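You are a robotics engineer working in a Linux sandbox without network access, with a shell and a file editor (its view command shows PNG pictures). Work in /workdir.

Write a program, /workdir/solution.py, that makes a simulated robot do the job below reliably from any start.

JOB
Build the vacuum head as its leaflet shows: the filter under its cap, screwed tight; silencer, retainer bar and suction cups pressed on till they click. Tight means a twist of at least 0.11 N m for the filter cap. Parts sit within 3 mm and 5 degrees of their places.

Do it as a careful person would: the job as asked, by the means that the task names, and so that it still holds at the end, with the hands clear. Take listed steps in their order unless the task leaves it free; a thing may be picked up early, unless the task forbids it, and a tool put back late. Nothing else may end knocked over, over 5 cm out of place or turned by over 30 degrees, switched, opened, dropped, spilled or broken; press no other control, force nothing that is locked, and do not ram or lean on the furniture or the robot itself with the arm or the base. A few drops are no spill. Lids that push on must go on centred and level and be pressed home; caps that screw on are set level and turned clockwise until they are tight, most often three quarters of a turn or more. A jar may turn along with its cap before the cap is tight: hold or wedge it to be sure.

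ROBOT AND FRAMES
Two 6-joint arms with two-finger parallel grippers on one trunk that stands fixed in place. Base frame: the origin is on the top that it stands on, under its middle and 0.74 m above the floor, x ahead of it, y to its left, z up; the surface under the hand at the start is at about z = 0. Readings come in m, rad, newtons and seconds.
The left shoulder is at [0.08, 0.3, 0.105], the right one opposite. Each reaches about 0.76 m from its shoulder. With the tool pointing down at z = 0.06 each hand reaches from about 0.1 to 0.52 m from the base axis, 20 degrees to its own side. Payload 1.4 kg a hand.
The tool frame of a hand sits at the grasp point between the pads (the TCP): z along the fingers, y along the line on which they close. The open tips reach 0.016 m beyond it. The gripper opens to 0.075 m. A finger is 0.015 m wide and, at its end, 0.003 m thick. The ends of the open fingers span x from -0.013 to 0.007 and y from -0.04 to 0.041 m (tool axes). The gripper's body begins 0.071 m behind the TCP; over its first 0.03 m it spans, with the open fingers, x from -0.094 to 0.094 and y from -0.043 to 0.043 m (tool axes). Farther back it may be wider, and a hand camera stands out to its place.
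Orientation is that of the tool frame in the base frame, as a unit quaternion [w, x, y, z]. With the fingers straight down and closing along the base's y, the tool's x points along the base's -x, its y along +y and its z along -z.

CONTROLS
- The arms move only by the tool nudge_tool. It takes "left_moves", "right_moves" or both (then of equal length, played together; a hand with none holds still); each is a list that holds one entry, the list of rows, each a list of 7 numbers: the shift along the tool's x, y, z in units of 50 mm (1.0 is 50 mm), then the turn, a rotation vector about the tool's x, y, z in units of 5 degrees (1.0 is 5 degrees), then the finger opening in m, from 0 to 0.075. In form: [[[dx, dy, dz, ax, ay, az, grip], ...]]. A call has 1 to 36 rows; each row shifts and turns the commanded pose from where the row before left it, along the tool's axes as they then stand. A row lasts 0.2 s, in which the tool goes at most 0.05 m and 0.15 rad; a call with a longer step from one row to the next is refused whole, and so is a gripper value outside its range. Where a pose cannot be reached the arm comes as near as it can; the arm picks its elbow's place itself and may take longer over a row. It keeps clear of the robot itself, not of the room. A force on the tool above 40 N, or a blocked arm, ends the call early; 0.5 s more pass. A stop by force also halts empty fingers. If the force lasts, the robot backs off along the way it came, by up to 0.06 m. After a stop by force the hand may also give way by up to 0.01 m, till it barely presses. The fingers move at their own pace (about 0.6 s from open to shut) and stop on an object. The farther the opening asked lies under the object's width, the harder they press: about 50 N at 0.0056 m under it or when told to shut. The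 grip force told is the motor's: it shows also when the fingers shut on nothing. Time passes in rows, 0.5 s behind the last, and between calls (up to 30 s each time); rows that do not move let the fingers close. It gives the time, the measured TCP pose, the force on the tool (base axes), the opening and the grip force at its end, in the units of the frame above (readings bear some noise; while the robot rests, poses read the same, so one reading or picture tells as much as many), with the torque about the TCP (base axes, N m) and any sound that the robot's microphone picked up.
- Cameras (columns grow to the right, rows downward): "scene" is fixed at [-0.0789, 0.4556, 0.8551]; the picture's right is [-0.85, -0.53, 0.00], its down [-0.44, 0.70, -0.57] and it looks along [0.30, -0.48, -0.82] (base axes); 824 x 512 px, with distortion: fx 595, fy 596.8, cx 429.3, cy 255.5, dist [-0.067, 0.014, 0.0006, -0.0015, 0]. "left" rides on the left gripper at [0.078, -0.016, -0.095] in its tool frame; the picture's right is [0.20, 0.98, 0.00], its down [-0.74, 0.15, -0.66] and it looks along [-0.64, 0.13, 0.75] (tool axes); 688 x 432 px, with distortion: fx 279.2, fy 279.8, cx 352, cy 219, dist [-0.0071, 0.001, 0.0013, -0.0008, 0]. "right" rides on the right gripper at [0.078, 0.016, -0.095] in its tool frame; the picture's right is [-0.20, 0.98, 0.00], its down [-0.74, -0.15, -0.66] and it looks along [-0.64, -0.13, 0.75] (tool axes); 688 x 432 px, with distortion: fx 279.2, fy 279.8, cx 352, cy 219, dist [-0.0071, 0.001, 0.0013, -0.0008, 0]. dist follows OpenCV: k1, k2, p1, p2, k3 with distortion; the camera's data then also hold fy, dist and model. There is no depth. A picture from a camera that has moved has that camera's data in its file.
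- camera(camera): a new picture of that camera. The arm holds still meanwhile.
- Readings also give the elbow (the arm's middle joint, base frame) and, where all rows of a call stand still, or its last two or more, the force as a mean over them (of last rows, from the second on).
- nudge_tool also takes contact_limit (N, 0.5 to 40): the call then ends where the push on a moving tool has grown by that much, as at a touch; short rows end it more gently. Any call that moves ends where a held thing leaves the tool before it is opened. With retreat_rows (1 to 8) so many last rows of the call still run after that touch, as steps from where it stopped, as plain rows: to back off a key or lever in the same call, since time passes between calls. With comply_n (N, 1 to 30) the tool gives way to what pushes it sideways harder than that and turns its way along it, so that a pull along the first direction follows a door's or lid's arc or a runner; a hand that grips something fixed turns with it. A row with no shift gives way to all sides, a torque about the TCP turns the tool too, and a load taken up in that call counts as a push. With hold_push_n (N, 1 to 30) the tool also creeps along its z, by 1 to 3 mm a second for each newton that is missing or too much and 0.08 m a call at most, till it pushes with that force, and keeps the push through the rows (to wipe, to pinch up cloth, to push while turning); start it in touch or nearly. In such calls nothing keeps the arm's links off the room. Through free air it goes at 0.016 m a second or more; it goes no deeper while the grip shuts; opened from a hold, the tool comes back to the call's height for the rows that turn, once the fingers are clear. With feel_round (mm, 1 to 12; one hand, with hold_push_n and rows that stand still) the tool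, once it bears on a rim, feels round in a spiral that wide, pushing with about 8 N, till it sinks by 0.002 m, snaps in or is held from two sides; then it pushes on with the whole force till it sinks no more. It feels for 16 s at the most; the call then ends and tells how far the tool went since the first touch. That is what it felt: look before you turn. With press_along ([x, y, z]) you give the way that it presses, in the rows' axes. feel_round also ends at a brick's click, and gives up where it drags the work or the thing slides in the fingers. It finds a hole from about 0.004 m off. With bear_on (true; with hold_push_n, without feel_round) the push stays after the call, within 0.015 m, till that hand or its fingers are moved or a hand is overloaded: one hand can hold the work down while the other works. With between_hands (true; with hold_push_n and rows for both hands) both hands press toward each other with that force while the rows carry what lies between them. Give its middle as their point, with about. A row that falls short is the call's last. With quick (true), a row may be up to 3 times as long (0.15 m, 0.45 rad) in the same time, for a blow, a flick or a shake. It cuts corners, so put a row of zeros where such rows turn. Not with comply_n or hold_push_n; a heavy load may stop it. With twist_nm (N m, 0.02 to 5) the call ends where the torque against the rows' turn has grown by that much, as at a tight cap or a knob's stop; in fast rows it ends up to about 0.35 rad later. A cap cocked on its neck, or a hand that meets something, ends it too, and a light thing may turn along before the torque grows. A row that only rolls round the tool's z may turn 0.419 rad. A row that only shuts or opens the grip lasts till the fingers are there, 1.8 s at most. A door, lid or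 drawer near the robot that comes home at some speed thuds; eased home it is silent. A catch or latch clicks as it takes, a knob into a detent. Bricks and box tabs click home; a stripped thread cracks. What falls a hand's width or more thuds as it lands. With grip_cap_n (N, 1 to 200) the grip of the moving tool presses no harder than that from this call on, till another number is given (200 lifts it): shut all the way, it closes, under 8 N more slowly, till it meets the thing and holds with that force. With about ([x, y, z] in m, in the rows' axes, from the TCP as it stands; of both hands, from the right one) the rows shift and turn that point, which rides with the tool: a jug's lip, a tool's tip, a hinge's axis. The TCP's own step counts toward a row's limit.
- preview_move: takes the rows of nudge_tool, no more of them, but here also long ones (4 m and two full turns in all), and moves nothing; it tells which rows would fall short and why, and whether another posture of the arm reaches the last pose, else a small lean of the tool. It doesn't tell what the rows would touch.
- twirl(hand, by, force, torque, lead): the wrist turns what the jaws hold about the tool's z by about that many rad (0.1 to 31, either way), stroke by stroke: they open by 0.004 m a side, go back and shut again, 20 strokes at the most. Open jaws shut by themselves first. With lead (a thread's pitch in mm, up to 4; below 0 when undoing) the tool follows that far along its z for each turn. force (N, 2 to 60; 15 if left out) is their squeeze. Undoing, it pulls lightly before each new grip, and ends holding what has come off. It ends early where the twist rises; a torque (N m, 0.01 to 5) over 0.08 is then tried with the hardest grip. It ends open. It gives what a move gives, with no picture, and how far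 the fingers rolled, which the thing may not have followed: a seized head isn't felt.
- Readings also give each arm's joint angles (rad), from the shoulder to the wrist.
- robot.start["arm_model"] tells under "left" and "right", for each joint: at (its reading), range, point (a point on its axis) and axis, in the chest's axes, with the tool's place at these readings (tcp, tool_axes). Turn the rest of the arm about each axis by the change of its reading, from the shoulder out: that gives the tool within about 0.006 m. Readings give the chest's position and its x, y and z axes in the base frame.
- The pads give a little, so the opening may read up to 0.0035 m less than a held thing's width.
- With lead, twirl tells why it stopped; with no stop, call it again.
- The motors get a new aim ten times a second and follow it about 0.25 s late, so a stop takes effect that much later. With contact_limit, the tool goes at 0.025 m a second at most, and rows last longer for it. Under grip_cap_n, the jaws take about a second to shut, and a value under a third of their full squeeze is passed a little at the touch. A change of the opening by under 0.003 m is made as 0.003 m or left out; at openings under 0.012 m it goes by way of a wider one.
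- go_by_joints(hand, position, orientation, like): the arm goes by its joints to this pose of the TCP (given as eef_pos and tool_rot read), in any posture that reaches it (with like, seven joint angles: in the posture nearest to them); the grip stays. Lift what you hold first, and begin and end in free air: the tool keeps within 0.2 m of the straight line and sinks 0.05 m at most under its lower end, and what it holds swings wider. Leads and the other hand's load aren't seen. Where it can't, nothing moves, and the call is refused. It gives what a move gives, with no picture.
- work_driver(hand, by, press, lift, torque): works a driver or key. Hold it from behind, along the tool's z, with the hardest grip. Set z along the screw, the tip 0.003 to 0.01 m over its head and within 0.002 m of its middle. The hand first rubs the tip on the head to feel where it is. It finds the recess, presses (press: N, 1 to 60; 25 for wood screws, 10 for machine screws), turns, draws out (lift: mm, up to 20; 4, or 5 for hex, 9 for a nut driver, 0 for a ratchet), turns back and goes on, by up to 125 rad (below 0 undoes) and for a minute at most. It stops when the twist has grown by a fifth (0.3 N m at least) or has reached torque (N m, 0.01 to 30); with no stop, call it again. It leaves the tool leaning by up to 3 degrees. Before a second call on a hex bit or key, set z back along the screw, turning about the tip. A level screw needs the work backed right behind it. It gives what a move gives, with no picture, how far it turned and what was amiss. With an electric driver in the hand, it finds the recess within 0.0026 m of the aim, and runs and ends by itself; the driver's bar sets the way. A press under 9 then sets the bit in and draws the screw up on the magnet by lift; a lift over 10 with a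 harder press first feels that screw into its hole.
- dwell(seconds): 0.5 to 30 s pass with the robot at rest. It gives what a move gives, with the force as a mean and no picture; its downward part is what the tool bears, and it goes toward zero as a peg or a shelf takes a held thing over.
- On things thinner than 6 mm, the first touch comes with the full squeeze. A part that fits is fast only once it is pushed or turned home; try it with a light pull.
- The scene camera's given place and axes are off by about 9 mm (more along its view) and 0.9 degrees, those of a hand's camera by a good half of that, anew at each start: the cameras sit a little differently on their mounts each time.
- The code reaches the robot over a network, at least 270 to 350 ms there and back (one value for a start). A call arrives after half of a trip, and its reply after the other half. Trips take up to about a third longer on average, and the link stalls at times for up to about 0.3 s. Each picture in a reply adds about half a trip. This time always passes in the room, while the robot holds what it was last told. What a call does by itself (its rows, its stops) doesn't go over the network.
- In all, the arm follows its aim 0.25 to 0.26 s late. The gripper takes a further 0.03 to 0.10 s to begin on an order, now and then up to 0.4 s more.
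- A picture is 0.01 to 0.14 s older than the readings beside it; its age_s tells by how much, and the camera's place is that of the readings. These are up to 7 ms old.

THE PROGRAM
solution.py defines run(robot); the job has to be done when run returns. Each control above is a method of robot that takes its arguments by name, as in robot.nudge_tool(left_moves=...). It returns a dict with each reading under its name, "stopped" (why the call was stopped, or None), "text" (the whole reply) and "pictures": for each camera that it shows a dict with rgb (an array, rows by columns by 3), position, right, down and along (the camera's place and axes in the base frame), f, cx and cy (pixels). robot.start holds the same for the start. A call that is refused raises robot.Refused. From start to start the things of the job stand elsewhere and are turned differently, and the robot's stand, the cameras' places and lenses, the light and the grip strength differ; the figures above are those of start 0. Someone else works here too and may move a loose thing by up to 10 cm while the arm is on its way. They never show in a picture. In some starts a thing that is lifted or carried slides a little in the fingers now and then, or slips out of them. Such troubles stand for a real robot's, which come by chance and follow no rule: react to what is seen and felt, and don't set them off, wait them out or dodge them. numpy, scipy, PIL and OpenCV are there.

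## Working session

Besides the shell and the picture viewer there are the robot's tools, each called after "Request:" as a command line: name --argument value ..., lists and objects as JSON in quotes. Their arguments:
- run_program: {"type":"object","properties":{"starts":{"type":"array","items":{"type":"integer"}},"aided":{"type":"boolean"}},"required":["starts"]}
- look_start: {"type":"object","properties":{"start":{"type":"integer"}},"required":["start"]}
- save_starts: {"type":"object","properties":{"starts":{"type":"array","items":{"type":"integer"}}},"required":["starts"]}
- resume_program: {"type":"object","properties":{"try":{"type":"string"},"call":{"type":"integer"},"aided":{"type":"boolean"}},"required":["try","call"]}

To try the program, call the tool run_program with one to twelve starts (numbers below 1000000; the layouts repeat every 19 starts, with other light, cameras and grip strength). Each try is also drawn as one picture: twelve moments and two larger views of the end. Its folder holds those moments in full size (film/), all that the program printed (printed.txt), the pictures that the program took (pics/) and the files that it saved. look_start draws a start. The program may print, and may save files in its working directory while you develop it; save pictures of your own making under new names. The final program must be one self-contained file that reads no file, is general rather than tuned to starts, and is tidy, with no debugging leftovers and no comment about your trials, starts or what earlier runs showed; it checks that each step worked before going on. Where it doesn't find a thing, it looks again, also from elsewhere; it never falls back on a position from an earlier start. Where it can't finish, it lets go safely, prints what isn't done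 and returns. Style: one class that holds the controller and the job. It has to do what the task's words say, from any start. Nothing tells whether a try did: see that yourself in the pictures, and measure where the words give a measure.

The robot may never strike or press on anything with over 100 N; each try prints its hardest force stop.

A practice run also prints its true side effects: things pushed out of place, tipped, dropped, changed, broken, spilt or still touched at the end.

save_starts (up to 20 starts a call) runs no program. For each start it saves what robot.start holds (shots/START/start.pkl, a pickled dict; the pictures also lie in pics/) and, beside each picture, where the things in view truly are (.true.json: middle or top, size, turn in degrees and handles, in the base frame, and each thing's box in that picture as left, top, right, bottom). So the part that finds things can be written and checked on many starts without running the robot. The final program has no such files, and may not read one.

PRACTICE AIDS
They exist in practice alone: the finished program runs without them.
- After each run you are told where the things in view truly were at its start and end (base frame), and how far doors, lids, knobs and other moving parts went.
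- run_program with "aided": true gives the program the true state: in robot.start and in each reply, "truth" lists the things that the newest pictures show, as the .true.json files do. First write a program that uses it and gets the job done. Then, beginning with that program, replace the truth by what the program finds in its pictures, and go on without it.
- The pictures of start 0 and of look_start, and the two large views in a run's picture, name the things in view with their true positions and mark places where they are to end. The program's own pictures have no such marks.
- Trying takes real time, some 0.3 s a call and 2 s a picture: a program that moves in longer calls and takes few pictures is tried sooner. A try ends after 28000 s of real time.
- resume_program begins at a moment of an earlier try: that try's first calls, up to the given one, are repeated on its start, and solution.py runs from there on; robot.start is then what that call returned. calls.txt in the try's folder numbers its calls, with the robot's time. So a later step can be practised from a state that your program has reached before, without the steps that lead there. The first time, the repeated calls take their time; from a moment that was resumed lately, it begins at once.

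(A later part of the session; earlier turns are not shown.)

View /workdir/tmp/m.png

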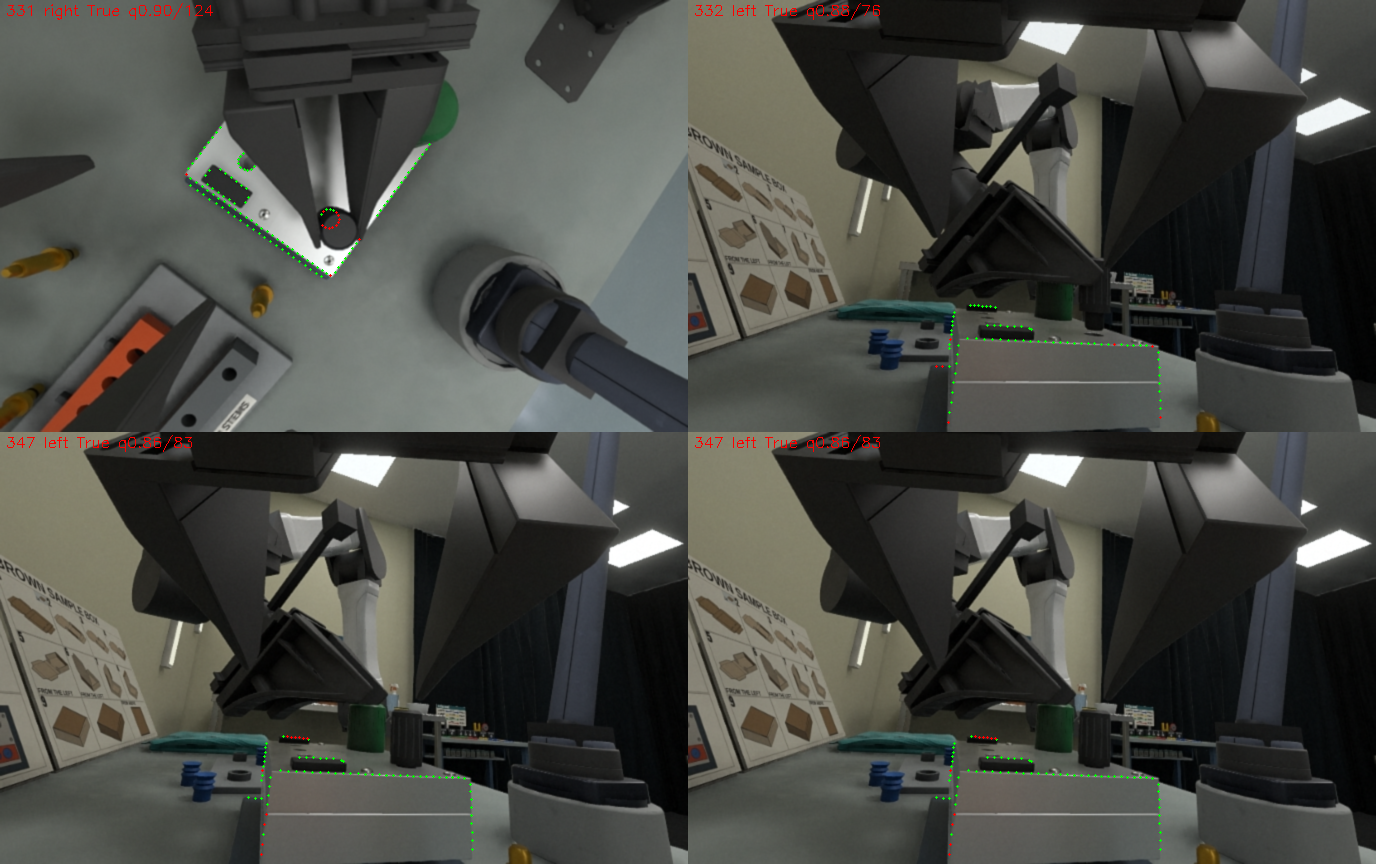

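```bash
cd /workdir; sed -n 200,225p src/b_vision.py; sed -n 1,75p src/a_geom.py
```

```text
            step = np.linalg.solve(normal, rows.T @ (weights * offsets) - prior @ drift)
        pose = pose @ to_pose(step[:6])
        drift[7:] += step[7:]
        near = np.abs(offsets - rows @ step) < 0.7 + 0.0002 * np.linalg.norm(rows[:, :3], axis=1)
        result = Record(pose=pose, count=len(rows), quality=float(np.mean(near & (clear > 0))),
                        information=np.linalg.inv(np.linalg.inv(normal)[:6, :6]) - prior[:6, :6])
    return result


def slide_onto_edges(view, outline, pose, reach):
    """Shifts a pose across the view, by up to reach pixels, to where its outline meets most edges."""
    points, pixels, across, _, looks = visible_outline(view, outline, pose)
    if len(points) < 10:
        return pose
    moves = corners(np.arange(-reach, reach + 1, 1.5), np.arange(-reach, reach + 1, 1.5), [0])[:, :2]
    spots = pixels + moves[:, None]
    scores = contrast(sample(view.rgb, spots - 2.5 * across), sample(view.rgb, spots + 2.5 * across), looks).sum(1)
    depth = apply(inverse(view.pose) @ pose, points)[:, 2].mean()
    return shift(*view.pose[:3, :2] @ (moves[scores.argmax()] / view.focal * depth)) @ pose

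"""Builds the vacuum head: filter, cap, silencer, four stems, retainer bar, four suction cups.

Poses are 4x4 matrices. The world is the base frame with the table top at z = 0. The arms' readings are
calibrated against pictures of the body, and parts are located by fitting their outlines to the pictures.
"""
import re
from contextlib import suppress
from functools import lru_cache
from itertools import chain, dropwhile, islice, product
from types import SimpleNamespace as Record

import cv2
import numpy as np
from scipy.spatial import ConvexHull
from scipy.spatial.transform import Rotation

MM = 0.001
DEG = np.pi / 180
UP = np.array([0.0, 0.0, 1.0])
SIDE = {"left": 1, "right": -1}
OTHER = {"left": "right", "right": "left"}


def require(condition, setback):
    """Ends the present attempt at a step unless the condition holds."""
    if not condition:
        raise RuntimeError(setback)


def changed(record, **changes):
    """A copy of the record with some entries changed."""
    return Record(**{**vars(record), **changes})


# ---------------------------------------------------------------- geometry

def unit(vector):
    return vector / np.maximum(np.linalg.norm(vector, axis=-1, keepdims=True), 1e-12)


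def shift(x=0.0, y=0.0, z=0.0):
    """The pose, or stack of poses, of a translation."""
    offset = np.stack(np.broadcast_arrays(x, y, z), -1)
    pose = np.tile(np.eye(4), offset.shape[:-1] + (1, 1))
    pose[..., :3, 3] = offset
    return pose


def turn(axis, angle):
    """The pose, or stack of poses, of a rotation about the axis 'x', 'y' or 'z'."""
    i, j = {"x": (1, 2), "y": (2, 0), "z": (0, 1)}[axis]
    pose = np.tile(np.eye(4), np.shape(angle) + (1, 1))
    pose[..., i, i] = pose[..., j, j] = np.cos(angle)
    pose[..., j, i] = np.sin(angle)
    pose[..., i, j] = -np.sin(angle)
    return pose


def to_pose(step):
    """The pose of a shift and a rotation vector, given as six numbers."""
    step = np.asarray(step, float)
    pose = shift(step[..., 0], step[..., 1], step[..., 2])
    pose[..., :3, :3] = Rotation.from_rotvec(step[..., 3:]).as_matrix()
    return pose


def to_step(pose):
    """The shift and rotation vector of a pose, as six numbers."""
    return np.concatenate([pose[..., :3, 3], Rotation.from_matrix(pose[..., :3, :3]).as_rotvec()], -1)


def inverse(pose):
    return np.linalg.inv(pose)
```

```bash
cd /workdir; ls; ls src; wc -l src/*
```

```text
__pycache__
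ba.py
build.py
dev.py
ed.py
exp.py
harness.py
kin.py
lg.sh
mont.py
pics
runs
shots
solution.py
src
start0
survey.txt
sv.py
t1.py
t10.py
t11.py
t12.py
t13.py
t14.py
t15.py
t16.py
t17.py
t18.py
t19.py
t2.py
t20.py
t21.py
t22.py
t23.py
t24.py
t25.py
t26.py
t27.py
t28.py
t3.py
t30.py
t31.py
t32.py
t33.py
t34.py
t35.py
t36.py
t37.py
t38.py
t39.py
t4.py
t40.py
t41.py
t42.py
t43.py
t44.py
t45.py
t46.py
t47.py
t48.py
t49.py
t5.py
t50.py
t51.py
t52.py
t6.py
t7.py
t8.py
t9.py
tmp
tr.py
v.py
vh.py
vis0.py
a_geom.py
b_vision.py
c_hand.py
d_body.py
e_parts.py
f_find.py
m_ctrl.py
n_survey.py
o_map.py
p_plan.py
q_align.py
r_carry.py
s_job.py
   203 src/a_geom.py
   219 src/b_vision.py
   105 src/c_hand.py
    85 src/d_body.py
   133 src/e_parts.py
   203 src/f_find.py
   381 src/m_ctrl.py
    66 src/n_survey.py
    62 src/o_map.py
   115 src/p_plan.py
    79 src/q_align.py
   134 src/r_carry.py
   189 src/s_job.py
  1974 total
```

```bash
cd /workdir; cat src/a_geom.py src/b_vision.py src/c_hand.py
```

```text
"""Builds the vacuum head: filter, cap, silencer, four stems, retainer bar, four suction cups.

Poses are 4x4 matrices. The world is the base frame with the table top at z = 0. The arms' readings are
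calibrated against pictures of the body, and parts are located by fitting their outlines to the pictures.
"""
import re
from contextlib import suppress
from functools import lru_cache
from itertools import chain, dropwhile, islice, product
from types import SimpleNamespace as Record

import cv2
import numpy as np
from scipy.spatial import ConvexHull
from scipy.spatial.transform import Rotation

MM = 0.001
DEG = np.pi / 180
UP = np.array([0.0, 0.0, 1.0])
SIDE = {"left": 1, "right": -1}
OTHER = {"left": "right", "right": "left"}


def require(condition, setback):
    """Ends the present attempt at a step unless the condition holds."""
    if not condition:
        raise RuntimeError(setback)


def changed(record, **changes):
    """A copy of the record with some entries changed."""
    return Record(**{**vars(record), **changes})


# ---------------------------------------------------------------- geometry

def unit(vector):
    return vector / np.maximum(np.linalg.norm(vector, axis=-1, keepdims=True), 1e-12)


def shift(x=0.0, y=0.0, z=0.0):
    """The pose, or stack of poses, of a translation."""
    offset = np.stack(np.broadcast_arrays(x, y, z), -1)
    pose = np.tile(np.eye(4), offset.shape[:-1] + (1, 1))
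    pose[..., :3, 3] = offset
    return pose


def turn(axis, angle):
    """The pose, or stack of poses, of a rotation about the axis 'x', 'y' or 'z'."""
    i, j = {"x": (1, 2), "y": (2, 0), "z": (0, 1)}[axis]
    pose = np.tile(np.eye(4), np.shape(angle) + (1, 1))
    pose[..., i, i] = pose[..., j, j] = np.cos(angle)
    pose[..., j, i] = np.sin(angle)
    pose[..., i, j] = -np.sin(angle)
    return pose


def to_pose(step):
    """The pose of a shift and a rotation vector, given as six numbers."""
    step = np.asarray(step, float)
    pose = shift(step[..., 0], step[..., 1], step[..., 2])
    pose[..., :3, :3] = Rotation.from_rotvec(step[..., 3:]).as_matrix()
    return pose


def to_step(pose):
    """The shift and rotation vector of a pose, as six numbers."""
    return np.concatenate([pose[..., :3, 3], Rotation.from_matrix(pose[..., :3, :3]).as_rotvec()], -1)


def inverse(pose):
    return np.linalg.inv(pose)


def apply(pose, points):
    """Carries points by a pose, or by each of a stack of poses."""
    return np.asarray(points) @ np.swapaxes(pose[..., :3, :3], -1, -2) + (
        pose[:3, 3] if pose.ndim == 2 else pose[..., None, :3, 3])


def axis_pose(point, axis):
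    """A pose at the point with its z along the axis."""
    z = unit(np.asarray(axis, float))
    x = unit(np.cross([0.0, 1.0, 0.0] if abs(z[2]) > 0.9 else UP, z))
    pose = shift(*point)
    pose[:3, :3] = np.c_[x, np.cross(z, x), z]
    return pose


def level(pose, height):
    """The upright pose at that height with the place and heading of this one."""
    return shift(*pose[:2, 3], height) @ turn("z", np.arctan2(pose[1, 0], pose[0, 0]))


def righted(pose, axis):
    """The pose, turned about its origin by as little as brings its z onto the axis."""
    swing = unit(np.cross(pose[:3, 2], axis)) * angle_between(pose[:3, 2], axis)
    return to_pose([*pose[:3, 3], *swing]) @ shift(*-pose[:3, 3]) @ pose


def between(start, end, count):
    """So many evenly spaced poses on the straight way from start to end, the end among them."""
    shares = np.arange(1, count + 1)[:, None] / count
    return start @ to_pose(shares * to_step(inverse(start) @ end))


def angle_between(a, b):
    return np.arccos(np.clip(np.sum(unit(a) * unit(b), -1), -1, 1))


def hull(points):
    """The convex solid round the points, as rows (normal, offset) of its faces."""
    return np.unique(ConvexHull(points).equations.round(6), axis=0)


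def corners(xs, ys, zs):
    return np.array(list(product(xs, ys, zs)), float)


def prism(radius, low, high, x=0.0, y=0.0):
    """The corners of an upright many-sided prism round a cylinder."""
    angles = np.arange(10) * np.pi / 5
    ring = radius / np.cos(np.pi / 10) * np.c_[np.cos(angles), np.sin(angles)] + [x, y]
    return np.array([[*point, z] for point in ring for z in (low, high)])


def placed(pose, solid):
    return solid @ inverse(pose)


def distance_to(solid, points):
    """A lower bound of the points' distances from a solid; below zero inside it."""
    return (points @ solid[:, :3].T + solid[:, 3]).max(-1)


def hidden(points, eye, solids):
    """Which points have one of the solids between them and the eye."""
    covered = np.zeros(len(points), bool)
    for solid in solids:
        near, far = points @ solid[:, :3].T + solid[:, 3], solid[:, :3] @ eye + solid[:, 3]
        cross = near / np.where(near == far, 1e-12, near - far)
        enter = np.where(near > 0, np.where(far > 0, 1.0, cross), 0.0).max(1)
        leave = np.where(far > 0, np.where(near > 0, 0.0, cross), 1.0).min(1)
        covered |= enter < leave
    return covered


# ---------------------------------------------------------------- arm

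SHOULDER = (0.06, 0.3, 0.105)
SHOULDER_OFFSET, UPPER_ARM, FOREARM, FOREARM_BEND, WRIST = 0.02, 0.264, 0.2523, 0.2405, 0.074
WRIST_TO_TCP = shift(0.044, 0.0, 0.1662)
JOINT_LOW = np.array([-2.0, -1.53, 0.04, -1.53, -1.53, -2.05])
JOINT_HIGH = np.array([2.0, 2.05, 3.05, 1.53, 1.53, 2.05])
JOINT_STIFFNESS = np.array([300.0, 300.0, 300.0, 10.0, 10.0, 10.0])  # N m for each rad


def arm_frames(hand, joints):
    """The frames of shoulder, elbow, forearm's end, wrist and tool for (stacks of) six joint angles."""
    q = np.moveaxis(np.asarray(joints), -1, 0)
    shoulder = (shift(SHOULDER[0], SHOULDER[1] * SIDE[hand], SHOULDER[2]) @ turn("z", q[0])
                @ shift(SHOULDER_OFFSET) @ turn("y", q[1]))
    elbow = shoulder @ shift(z=UPPER_ARM) @ turn("y", q[2] - FOREARM_BEND)
    end = elbow @ shift(z=FOREARM) @ turn("y", q[3] + FOREARM_BEND)
    wrist = end @ shift(z=WRIST) @ turn("x", q[4])
    return shoulder, elbow, end, wrist, wrist @ turn("z", q[5]) @ WRIST_TO_TCP


def arm_joints(hand, tool):
    """The joint angles for (stacks of) tool poses, and how far they stay inside their ranges."""
    wrist = tool @ inverse(WRIST_TO_TCP)
    x, y, z = np.moveaxis(wrist[..., :3, 3] - np.multiply(SHOULDER, [1, SIDE[hand], 1]), -1, 0)
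    swing = np.arctan2(y, x)
    axes = turn("z", -swing) @ wrist
    pitch = (np.arctan2(axes[..., 0, 2], axes[..., 2, 2]) + np.pi / 2) % (2 * np.pi) - np.pi / 2
    out, up = np.hypot(x, y) - SHOULDER_OFFSET - WRIST * np.sin(pitch), z - WRIST * np.cos(pitch)
    cosine = (out ** 2 + up ** 2 - UPPER_ARM ** 2 - FOREARM ** 2) / (2 * UPPER_ARM * FOREARM)
    bend = np.arccos(np.clip(cosine, -1, 1))
    lean = np.arctan2(out, up) - np.arctan2(FOREARM * np.sin(bend), UPPER_ARM + FOREARM * np.cos(bend))
    joints = np.stack([swing, lean, bend + FOREARM_BEND, pitch - lean - bend - FOREARM_BEND,
                       -np.arcsin(np.clip(axes[..., 1, 2], -1, 1)),
                       np.arctan2(axes[..., 1, 0], axes[..., 1, 1])], -1)
    slack = np.minimum(joints - JOINT_LOW, JOINT_HIGH - joints).min(-1)
    return joints, np.minimum(np.minimum(slack, 3 * (0.95 - cosine)), 5 * (np.hypot(x, y) - 0.07))


def true_tool(hand, joints, errors):
    """Where the tool truly is, given the errors of the joints' zeros, stiffness, arm's stand and hand."""
    shoulder, elbow, end, wrist, tool = arm_frames(hand, joints)
    weights = [(elbow, 1.2), (end, 0.9), (wrist, 0.4), (tool @ shift(-0.04, 0, -0.12), 0.7)]
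    load = np.zeros(np.shape(joints))
    for k, (frame, axis) in enumerate([(shoulder, 1), (elbow, 1), (end, 1), (wrist, 0)]):
        lever = sum(mass * (place[..., :3, 3] - frame[..., :3, 3]) for place, mass in weights[k:])
        load[..., k + 1] = -9.81 * np.cross(frame[..., :3, axis], lever)[..., 2]
    stand = shift(SHOULDER[0], SHOULDER[1] * SIDE[hand])
    bent = arm_frames(hand, joints + errors[:6] + errors[6:12] * load)[-1]
    return stand @ to_pose(errors[12:18]) @ inverse(stand) @ bent @ to_pose(errors[18:])


ARM_ERROR_SPREAD = np.r_[[0.03] * 6, 1e-6, 0.002, 0.003, 0.01, 0.02, 1e-6,
                         [0.006] * 3, [0.01] * 3, [0.0007] * 3, [0.005] * 3]


# ---------------------------------------------------------------- pictures

ANY, DARK, BRIGHT = np.zeros(3), np.full(3, -0.33), np.full(3, 0.33)
BRASS, BLUE = np.array([0.25, 0.35, -0.6]), np.array([-0.55, 0.0, 0.55])
GREEN, ORANGE = np.array([-0.45, 0.8, -0.35]), np.array([0.6, -0.3, -0.3])
NO_FIT = Record(pose=np.eye(4), information=np.zeros((6, 6)), quality=0.0, count=0)


def make_view(picture):
    """A picture with its lens data and the camera's pose as read."""
    axes = np.array([picture["right"], picture["down"], picture["along"]], float).T
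    pose = shift(*picture["position"])
    pose[:3, :3] = Rotation.from_matrix(axes).as_matrix()
    return Record(rgb=cv2.GaussianBlur(np.asarray(picture["rgb"], np.uint8), (0, 0), 0.6), pose=pose,
                  focal=np.array([picture["f"], picture.get("fy", picture["f"])]),
                  centre=np.array([picture["cx"], picture["cy"]]),
                  dist=np.array(picture.get("dist", np.zeros(5)), float), blockers=[])


def project(view, points):
    """The pixels of world points; those behind or far beside the camera land outside the picture."""
    local = (points - view.pose[:3, 3]) @ view.pose[:3, :3]
    depth = np.maximum(local[..., 2], 1e-3)
    x, y = np.clip(local[..., 0] / depth, -2, 2), np.clip(local[..., 1] / depth, -2, 2)
    k1, k2, p1, p2, k3 = view.dist
    r = x * x + y * y
    gain = 1 + r * (k1 + r * (k2 + r * k3))
    return view.centre + view.focal * np.stack([x * gain + 2 * p1 * x * y + p2 * (r + 2 * x * x),
                                                y * gain + p1 * (r + 2 * y * y) + 2 * p2 * x * y], -1)


def inside(view, pixels, border=3):
    return np.all((pixels > border) & (pixels < np.array(view.rgb.shape[1::-1]) - 1 - border), -1)


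def sample(image, pixels, how=cv2.INTER_LINEAR):
    """The image's values at a two-dimensional array of pixels."""
    values = cv2.remap(image, pixels.astype(np.float32), None, how, borderMode=cv2.BORDER_REPLICATE)
    return values.astype(np.float32)


def circle_edge(x, y, z, radius, count):
    """Points, tangents and outward directions of a level circle."""
    angles = (np.arange(count) + 0.5) * 2 * np.pi / count
    outward = np.c_[np.cos(angles), np.sin(angles), np.zeros(count)]
    return np.array([x, y, z]) + radius * outward, np.cross(UP, outward), outward


def box_edge(xs, ys, z, spacing):
    """Points, tangents and outward directions of a level rectangle."""
    loop = corners(xs, ys, [z])[[0, 2, 3, 1, 0]]
    points, tangents = [], []
    for start, end in zip(loop, loop[1:]):
        count = max(2, int(np.linalg.norm(end - start) / spacing))
        points.append(np.linspace(start, end, count + 2)[1:-1])
        tangents.append(np.tile(unit(end - start), (count, 1)))
    return np.vstack(points), np.vstack(tangents), np.cross(np.vstack(tangents), UP)


def upright_edges(xs, ys, zs):
    """Points, tangents and outward directions of the upright edges of a box round the origin."""
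    points = corners(xs, ys, zs)
    return points, np.tile(UP, (len(points), 1)), unit(np.sign(points) * [1, 1, 0])


def edge_model(edges, solids=()):
    """Joins (edge, look, side) entries; side 1 keeps the edge where it faces the eye, -1 where it faces away."""
    points, tangents, outward = (np.vstack([edge[k] for edge, _, _ in edges]) for k in range(3))
    looks = np.vstack([np.tile(look, (len(edge[0]), 1)) for edge, look, _ in edges])
    sides = np.concatenate([np.full(len(edge[0]), side) for edge, _, side in edges])

    def outline(eye):
        facing = np.sum(unit(eye - points) * outward, 1)
        keep = ((sides == 0) | (sides * facing > 0.08)) & ~hidden(points, eye, solids)
        normals = np.cross(points - eye, tangents)
        normals *= np.sign(np.sum(normals * outward, 1))[:, None]
        return points[keep], normals[keep], looks[keep]

    return outline


def meets_profile(profile, points, eye):
    """Which lines of sight through the points meet the round solid with this (z, radius) profile."""
    (low, radius), (rise, growth) = profile[:-1].T, np.diff(profile, axis=0).T
    slope = growth / np.maximum(rise, 1e-9)
    x, y, z = points.T[:, :, None]
    dx, dy, dz = unit(points - eye).T[:, :, None]
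    dz = np.where(np.abs(dz) < 1e-6, 1e-6, dz)
    ends = np.sort([(low - z) / dz, (low + rise - z) / dz], 0)
    width, widening = radius + slope * (z - low), slope * dz
    a, b = dx * dx + dy * dy - widening ** 2, x * dx + y * dy - width * widening
    t = np.array([*ends, np.clip(-b / np.maximum(a, 1e-9), *ends)])
    return ((a * t * t + 2 * b * t + x * x + y * y - width ** 2 < 0).any(0) & (rise > 0)).any(1)


def round_outline(profile, look, holes=()):
    """The silhouette of a round part about its z, and the dark holes (z, radius, facing) in its ends."""
    rims = [circle_edge(0, 0, z, radius, 12 + int(radius / 0.0006)) for z, radius in profile]
    rim_points, rim_tangents, rim_outward = (np.vstack([rim[k] for rim in rims]) for k in range(3))
    sides = np.array([(*point, (end[1] - start[1]) / (end[0] - start[0])) for start, end in zip(profile, profile[1:])
                      for point in np.linspace(start, end, int((end[0] - start[0]) / 0.002) + 2)[1:-1]] * 2)
    heights, radii, slopes = sides.T
    flanks = np.repeat([1, -1], len(sides) // 2)
    hole_edges = [(circle_edge(0, 0, z, radius, 10 + int(radius / MM)), z, facing) for z, radius, facing in holes]

    def outline(eye):
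        cosine = (radii + slopes * (eye[2] - heights)) / max(np.hypot(eye[0], eye[1]), 1e-9)
        angles = np.arctan2(eye[1], eye[0]) + flanks * np.arccos(np.clip(cosine, -1, 1))
        outward = np.c_[np.cos(angles), np.sin(angles), np.zeros(len(angles))]
        real = np.abs(cosine) < 1
        points = np.vstack([rim_points, (radii[:, None] * outward + heights[:, None] * UP)[real]])
        normals = np.vstack([np.cross(rim_points - eye, rim_tangents), (outward - slopes[:, None] * UP)[real]])
        normals = unit(normals * np.sign(np.sum(normals * np.vstack([rim_outward, outward[real]]), 1))[:, None])
        keep = ~meets_profile(profile, points + 0.0002 * normals, eye)
        found = [(points[keep], normals[keep], np.tile(look, (keep.sum(), 1)))]
        for (points, tangents, outward), z, facing in hole_edges:
            if facing * unit(eye - z * UP)[2] > 0.45:
                normals = np.cross(points - eye, tangents)
                found.append((points, normals * np.sign(np.sum(normals * outward, 1))[:, None],
                              np.tile(DARK * look.any(), (len(points), 1))))
        return tuple(np.vstack(column) for column in zip(*found))

    return outline


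def moved_outline(outline, pose):
    back = inverse(pose)

    def moved(eye):
        points, normals, looks = outline(apply(back, eye))
        return apply(pose, points), normals @ back[:3, :3], looks

    return moved


def visible_outline(view, outline, pose):
    """The outline's points that the view can show: (points, pixels, picture normals, pixel gradients, looks)."""
    local = inverse(view.pose) @ pose
    points, normals, looks = outline(inverse(local)[:3, 3])
    world = apply(pose, points)
    pixels = project(view, world)
    keep = inside(view, pixels, 5) & ~hidden(world, view.pose[:3, 3], view.blockers)
    across = (normals @ local[:3, :3].T)[:, :2]
    length = np.maximum(np.linalg.norm(across, axis=1), 1e-12)
    slopes = normals * (view.focal[0] / (length * np.maximum(apply(local, points)[:, 2], 1e-3)))[:, None]
    return points[keep], pixels[keep], unit(across)[keep], slopes[keep], looks[keep]


def contrast(inner, outer, looks):
    """How clearly the colour changes from inner to outer in the way that the looks expect, from 0 to 1."""
    change = np.log(inner + 12) - np.log(outer + 12)
    expected = np.where(looks.any(-1), np.sum(change * looks, -1), np.abs(change).mean(-1))
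    return np.clip(expected / 0.2, 0, 1)


def find_edges(view, pixels, across, looks, reach):
    """Seeks an edge along each normal; gives the offsets in pixels and the edges' clearness."""
    steps = np.arange(-reach - 2, reach + 2.1, 0.5)
    line = pixels[:, None] + steps[:, None] * across[:, None]
    along = 0.8 * across[:, None, ::-1] * [1, -1]
    colours = np.maximum(sum(sample(view.rgb, line + k * along, cv2.INTER_CUBIC) for k in (-1, 0, 1)) / 3, 0)
    slope = np.linalg.norm(colours[:, 4:-2] - colours[:, 2:-4], axis=2)
    before, peak, after = slope[:, :-2], slope[:, 1:-1], slope[:, 2:]
    clear = contrast(colours[:, 1:-7], colours[:, 7:-1], looks[:, None]) * ((peak >= before) & (peak > after))
    offsets = steps[4:-4] + 0.25 * (after - before) / np.maximum(2 * peak - before - after, 1e-6)
    merit = clear * peak ** 0.3 * np.exp(-0.5 * (steps[4:-4] / reach) ** 2)
    best = np.arange(len(pixels)), merit.argmax(1)
    return np.clip(offsets[best], -reach, reach), np.where(clear[best] > 0.2, clear[best], 0.0)


def fit_outline(views, outline, guess, spread, reaches, start=None, wobble=1e-5):
    """Fits a thing's pose to its edges in the views.

    spread is the guess's uncertainty in the thing's axes and wobble that of each camera's place. The result has
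    the pose, the information that the pictures gave on it, the share of the outline that was found (quality)
    and the number of its points in view (count).
    """
    pose = guess if start is None else start
    prior = np.diag(np.r_[np.asarray(spread, float), 0.25, np.full(3 * len(views), wobble)] ** -2.0)
    drift = np.zeros(len(prior))
    result = changed(NO_FIT, pose=pose)
    for reach in reaches:
        found = []
        for k, view in enumerate(views):
            own = slice(7 + 3 * k, 10 + 3 * k)
            points, pixels, across, slopes, looks = visible_outline(view, outline, pose @ shift(*drift[own]))
            if len(points):
                rows = np.c_[slopes, np.cross(points, slopes), np.ones(len(points)),
                             np.zeros((len(points), 3 * len(views)))]
                rows[:, own] = slopes
                found.append((rows, *find_edges(view, pixels, across, looks, reach)))
        if not found:
            break
        rows, offsets, clear = (np.concatenate(column) for column in zip(*found))
        drift[:6], step = to_step(inverse(guess) @ pose), np.zeros(len(prior))
        for scale in np.geomspace(reach, max(0.4, reach / 6), 6):
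            weights = clear / (1 + ((offsets - rows @ step) / scale) ** 2) ** 2 / max(0.7, reach / 3) ** 2
            normal = rows.T @ (weights[:, None] * rows) + prior
            step = np.linalg.solve(normal, rows.T @ (weights * offsets) - prior @ drift)
        pose = pose @ to_pose(step[:6])
        drift[7:] += step[7:]
        near = np.abs(offsets - rows @ step) < 0.7 + 0.0002 * np.linalg.norm(rows[:, :3], axis=1)
        result = Record(pose=pose, count=len(rows), quality=float(np.mean(near & (clear > 0))),
                        information=np.linalg.inv(np.linalg.inv(normal)[:6, :6]) - prior[:6, :6])
    return result


def slide_onto_edges(view, outline, pose, reach):
    """Shifts a pose across the view, by up to reach pixels, to where its outline meets most edges."""
    points, pixels, across, _, looks = visible_outline(view, outline, pose)
    if len(points) < 10:
        return pose
    moves = corners(np.arange(-reach, reach + 1, 1.5), np.arange(-reach, reach + 1, 1.5), [0])[:, :2]
    spots = pixels + moves[:, None]
    scores = contrast(sample(view.rgb, spots - 2.5 * across), sample(view.rgb, spots + 2.5 * across), looks).sum(1)
    depth = apply(inverse(view.pose) @ pose, points)[:, 2].mean()
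    return shift(*view.pose[:3, :2] @ (moves[scores.argmax()] / view.focal * depth)) @ pose


# ---------------------------------------------------------------- hand

FULL_OPENING = 0.075
MOUNT = {"left": to_pose([0.078, -0.0163, -0.0945, -0.5995, -0.4879, 1.3045]),
         "right": to_pose([0.078, 0.0163, -0.0945, -0.514, -0.6327, 1.6896])}
FINGER_BACK = MM * np.array([(6.3, 3.3, 11.4), (6.3, 5.3, 0.5), (6.5, 7.9, -13.7), (6.5, 14.7, -29.8),
                             (6.7, 19.3, -41.4), (6.3, 22.8, -48.6)])
FINGER_SLOPE = MM * np.array([(2.1, 0.1, 15.7), (-5, 0.1, 15.5), (-17.3, 0.1, 1.6), (-26.2, 0.7, -8.2),
                              (-39, 1.5, -22.7), (-51, 2.3, -36.1)])
FINGER_SECTIONS = MM * np.array([(-5, 3, 2.5, 16), (-9, 6.5, 3.5, 11), (-31, 6.5, 8, -14), (-76, 6.5, 25, -60),
                                 (-90, 6.5, 25, -76)])  # least x, greatest x, thickness, z
FINGERTIP = 0.016


def finger_outline(opening):
    edges = []
    for side, (line, outward) in product((1, -1), ((FINGER_BACK, 1), (FINGER_SLOPE, -1))):
        line = (line + [0, opening / 2, 0]) * [1, side, 1]
        for start, end in zip(line, line[1:]):
            edge = (np.linspace(start, end, 11)[1::2], np.tile(unit(end - start), (5, 1)),
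                    np.tile([0, side * outward, 0.3], (5, 1)))
            edges.append((edge, DARK, 0))
    return edge_model(edges)


def beads(start, end, radius, spacing):
    """A row of balls (x, y, z, radius) from start to end."""
    count = int(np.linalg.norm(np.subtract(end, start)) / spacing) + 2
    return np.c_[np.linspace(start, end, count), np.full(count, radius)]


@lru_cache(maxsize=None)
def hand_shape(hand, opening_mm):
    """The hand in the tool frame: convex solids, and balls along its edges."""
    solids, balls = [], []
    for side in (1, -1):
        rings = [corners([low, high], [opening_mm * MM / 2, opening_mm * MM / 2 + thick], [z]) * [1, side, 1]
                 for low, high, thick, z in FINGER_SECTIONS]
        for first, second, spacing in zip(rings, rings[1:], (0.01, 0.007, 0.016, 0.02)):
            balls += [beads(a, b, 0.0, spacing)[:-1] for a, b in zip(first, second)]
        balls += [beads(rings[-1][k], rings[-1][k + 2], 0.0, 0.025) for k in (0, 1)]
        solids += [hull(np.vstack(rings[:3])), hull(np.vstack(rings[2:]))]
    palm = corners([-0.094, 0.007], [-0.048, 0.048], [-0.105, -0.071])
    solids += [hull(palm), hull(prism(0.036, -0.2, -0.1, x=-0.044))]
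    balls += [beads(palm[k], palm[k + step], 0.0, 0.025) for k, step in ((1, 2), (5, 2), (0, 2), (4, 2))]
    balls += [beads((-0.044, 0, -0.125), (-0.044, 0, -0.17), 0.036, 0.03)]
    camera = MOUNT[hand][:3, 3] - 0.008 * MOUNT[hand][:3, 2]
    return Record(solids=solids, edges=np.vstack(balls),
                  camera=np.vstack([[*camera, 0.019], beads(camera, (-0.02, 0, -0.13), 0.009, 0.018)[1:]]))


def move_balls(pose, balls):
    centres = apply(pose, balls[:, :3])
    return np.concatenate([centres, np.broadcast_to(balls[:, 3:], centres.shape[:-1] + (1,))], -1)


def link_balls(hand, joints):
    """Balls that cover the arm's links, for (stacks of) joint angles."""
    shoulder, elbow, end, _, _ = arm_frames(hand, joints)
    return np.concatenate([move_balls(shoulder, beads((0, 0, 0.1), (0, 0, UPPER_ARM), 0.05, 0.06)),
                           move_balls(elbow, beads((0, 0, 0.05), (0, 0, FOREARM), 0.045, 0.06)),
                           move_balls(end, np.array([[0, 0, WRIST, 0.04], [-0.05, 0, WRIST, 0.04]]))], -2)


def ball_gap(first, second):
    """The least gap between each of a stack of ball sets and one other set."""
    squares = ((first[..., :3] ** 2).sum(-1)[..., None] + (second[:, :3] ** 2).sum(-1)
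               - 2 * first[..., :3] @ second[:, :3].T)
    return (np.sqrt(np.maximum(squares, 0)) - first[..., 3:] - second[:, 3]).min((-1, -2))


def solid_gap(balls, solids):
    """The least gap between each of a stack of ball sets and the solids."""
    return np.min([(distance_to(solid, balls[..., :3]) - balls[..., 3]).min(-1) for solid in solids], 0)


def hand_gaps(first, second, poses):
    """The gaps between the fingers, and between the rest, of two hands with the second at poses in the first."""
    fingers, bodies = [], [ball_gap(move_balls(poses, second.camera), first.camera)]
    for fixed, moved, carry in ((first, second, poses), (second, first, inverse(poses))):
        edges = move_balls(carry, moved.edges)
        fingers.append(solid_gap(edges, fixed.solids[:4]))
        bodies += [solid_gap(edges, fixed.solids[4:]), solid_gap(move_balls(carry, moved.camera), fixed.solids)]
    return np.min(fingers, 0), np.min(bodies, 0)


def hand_pose(point, heading, pitch):
    """The tool at a point, its fingers leaning by pitch from straight down toward the compass heading."""
    return shift(*point) @ turn("z", heading) @ turn("y", np.pi - pitch)


def row_size(start, end, stride):
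    """The step between two poses, as a share of what one row may cover."""
    step = to_step(inverse(start) @ end)
    return max(np.linalg.norm(step[:3]) / stride, np.linalg.norm(step[3:]) / min(0.135, 6 * stride))


BASES = [hull(np.vstack(points) + [0.06, 0.3 * side, 0]) for side in (1, -1)
         for points in (corners([-0.042, 0.042], [-0.105, 0.105], [-0.01, 0.022]), prism(0.055, 0, 0.15))]
BASES.append(hull(prism(0.06, -0.01, 0.3)))
FIXTURES = np.vstack([beads((0.06, 0.3, 0.03), (0.06, 0.3, 0.12), 0.062, 0.04),
                      beads((0.06, -0.3, 0.03), (0.06, -0.3, 0.12), 0.062, 0.04),
                      beads((0.0, 0.0, 0.03), (0.0, 0.0, 0.3), 0.065, 0.06)])
```

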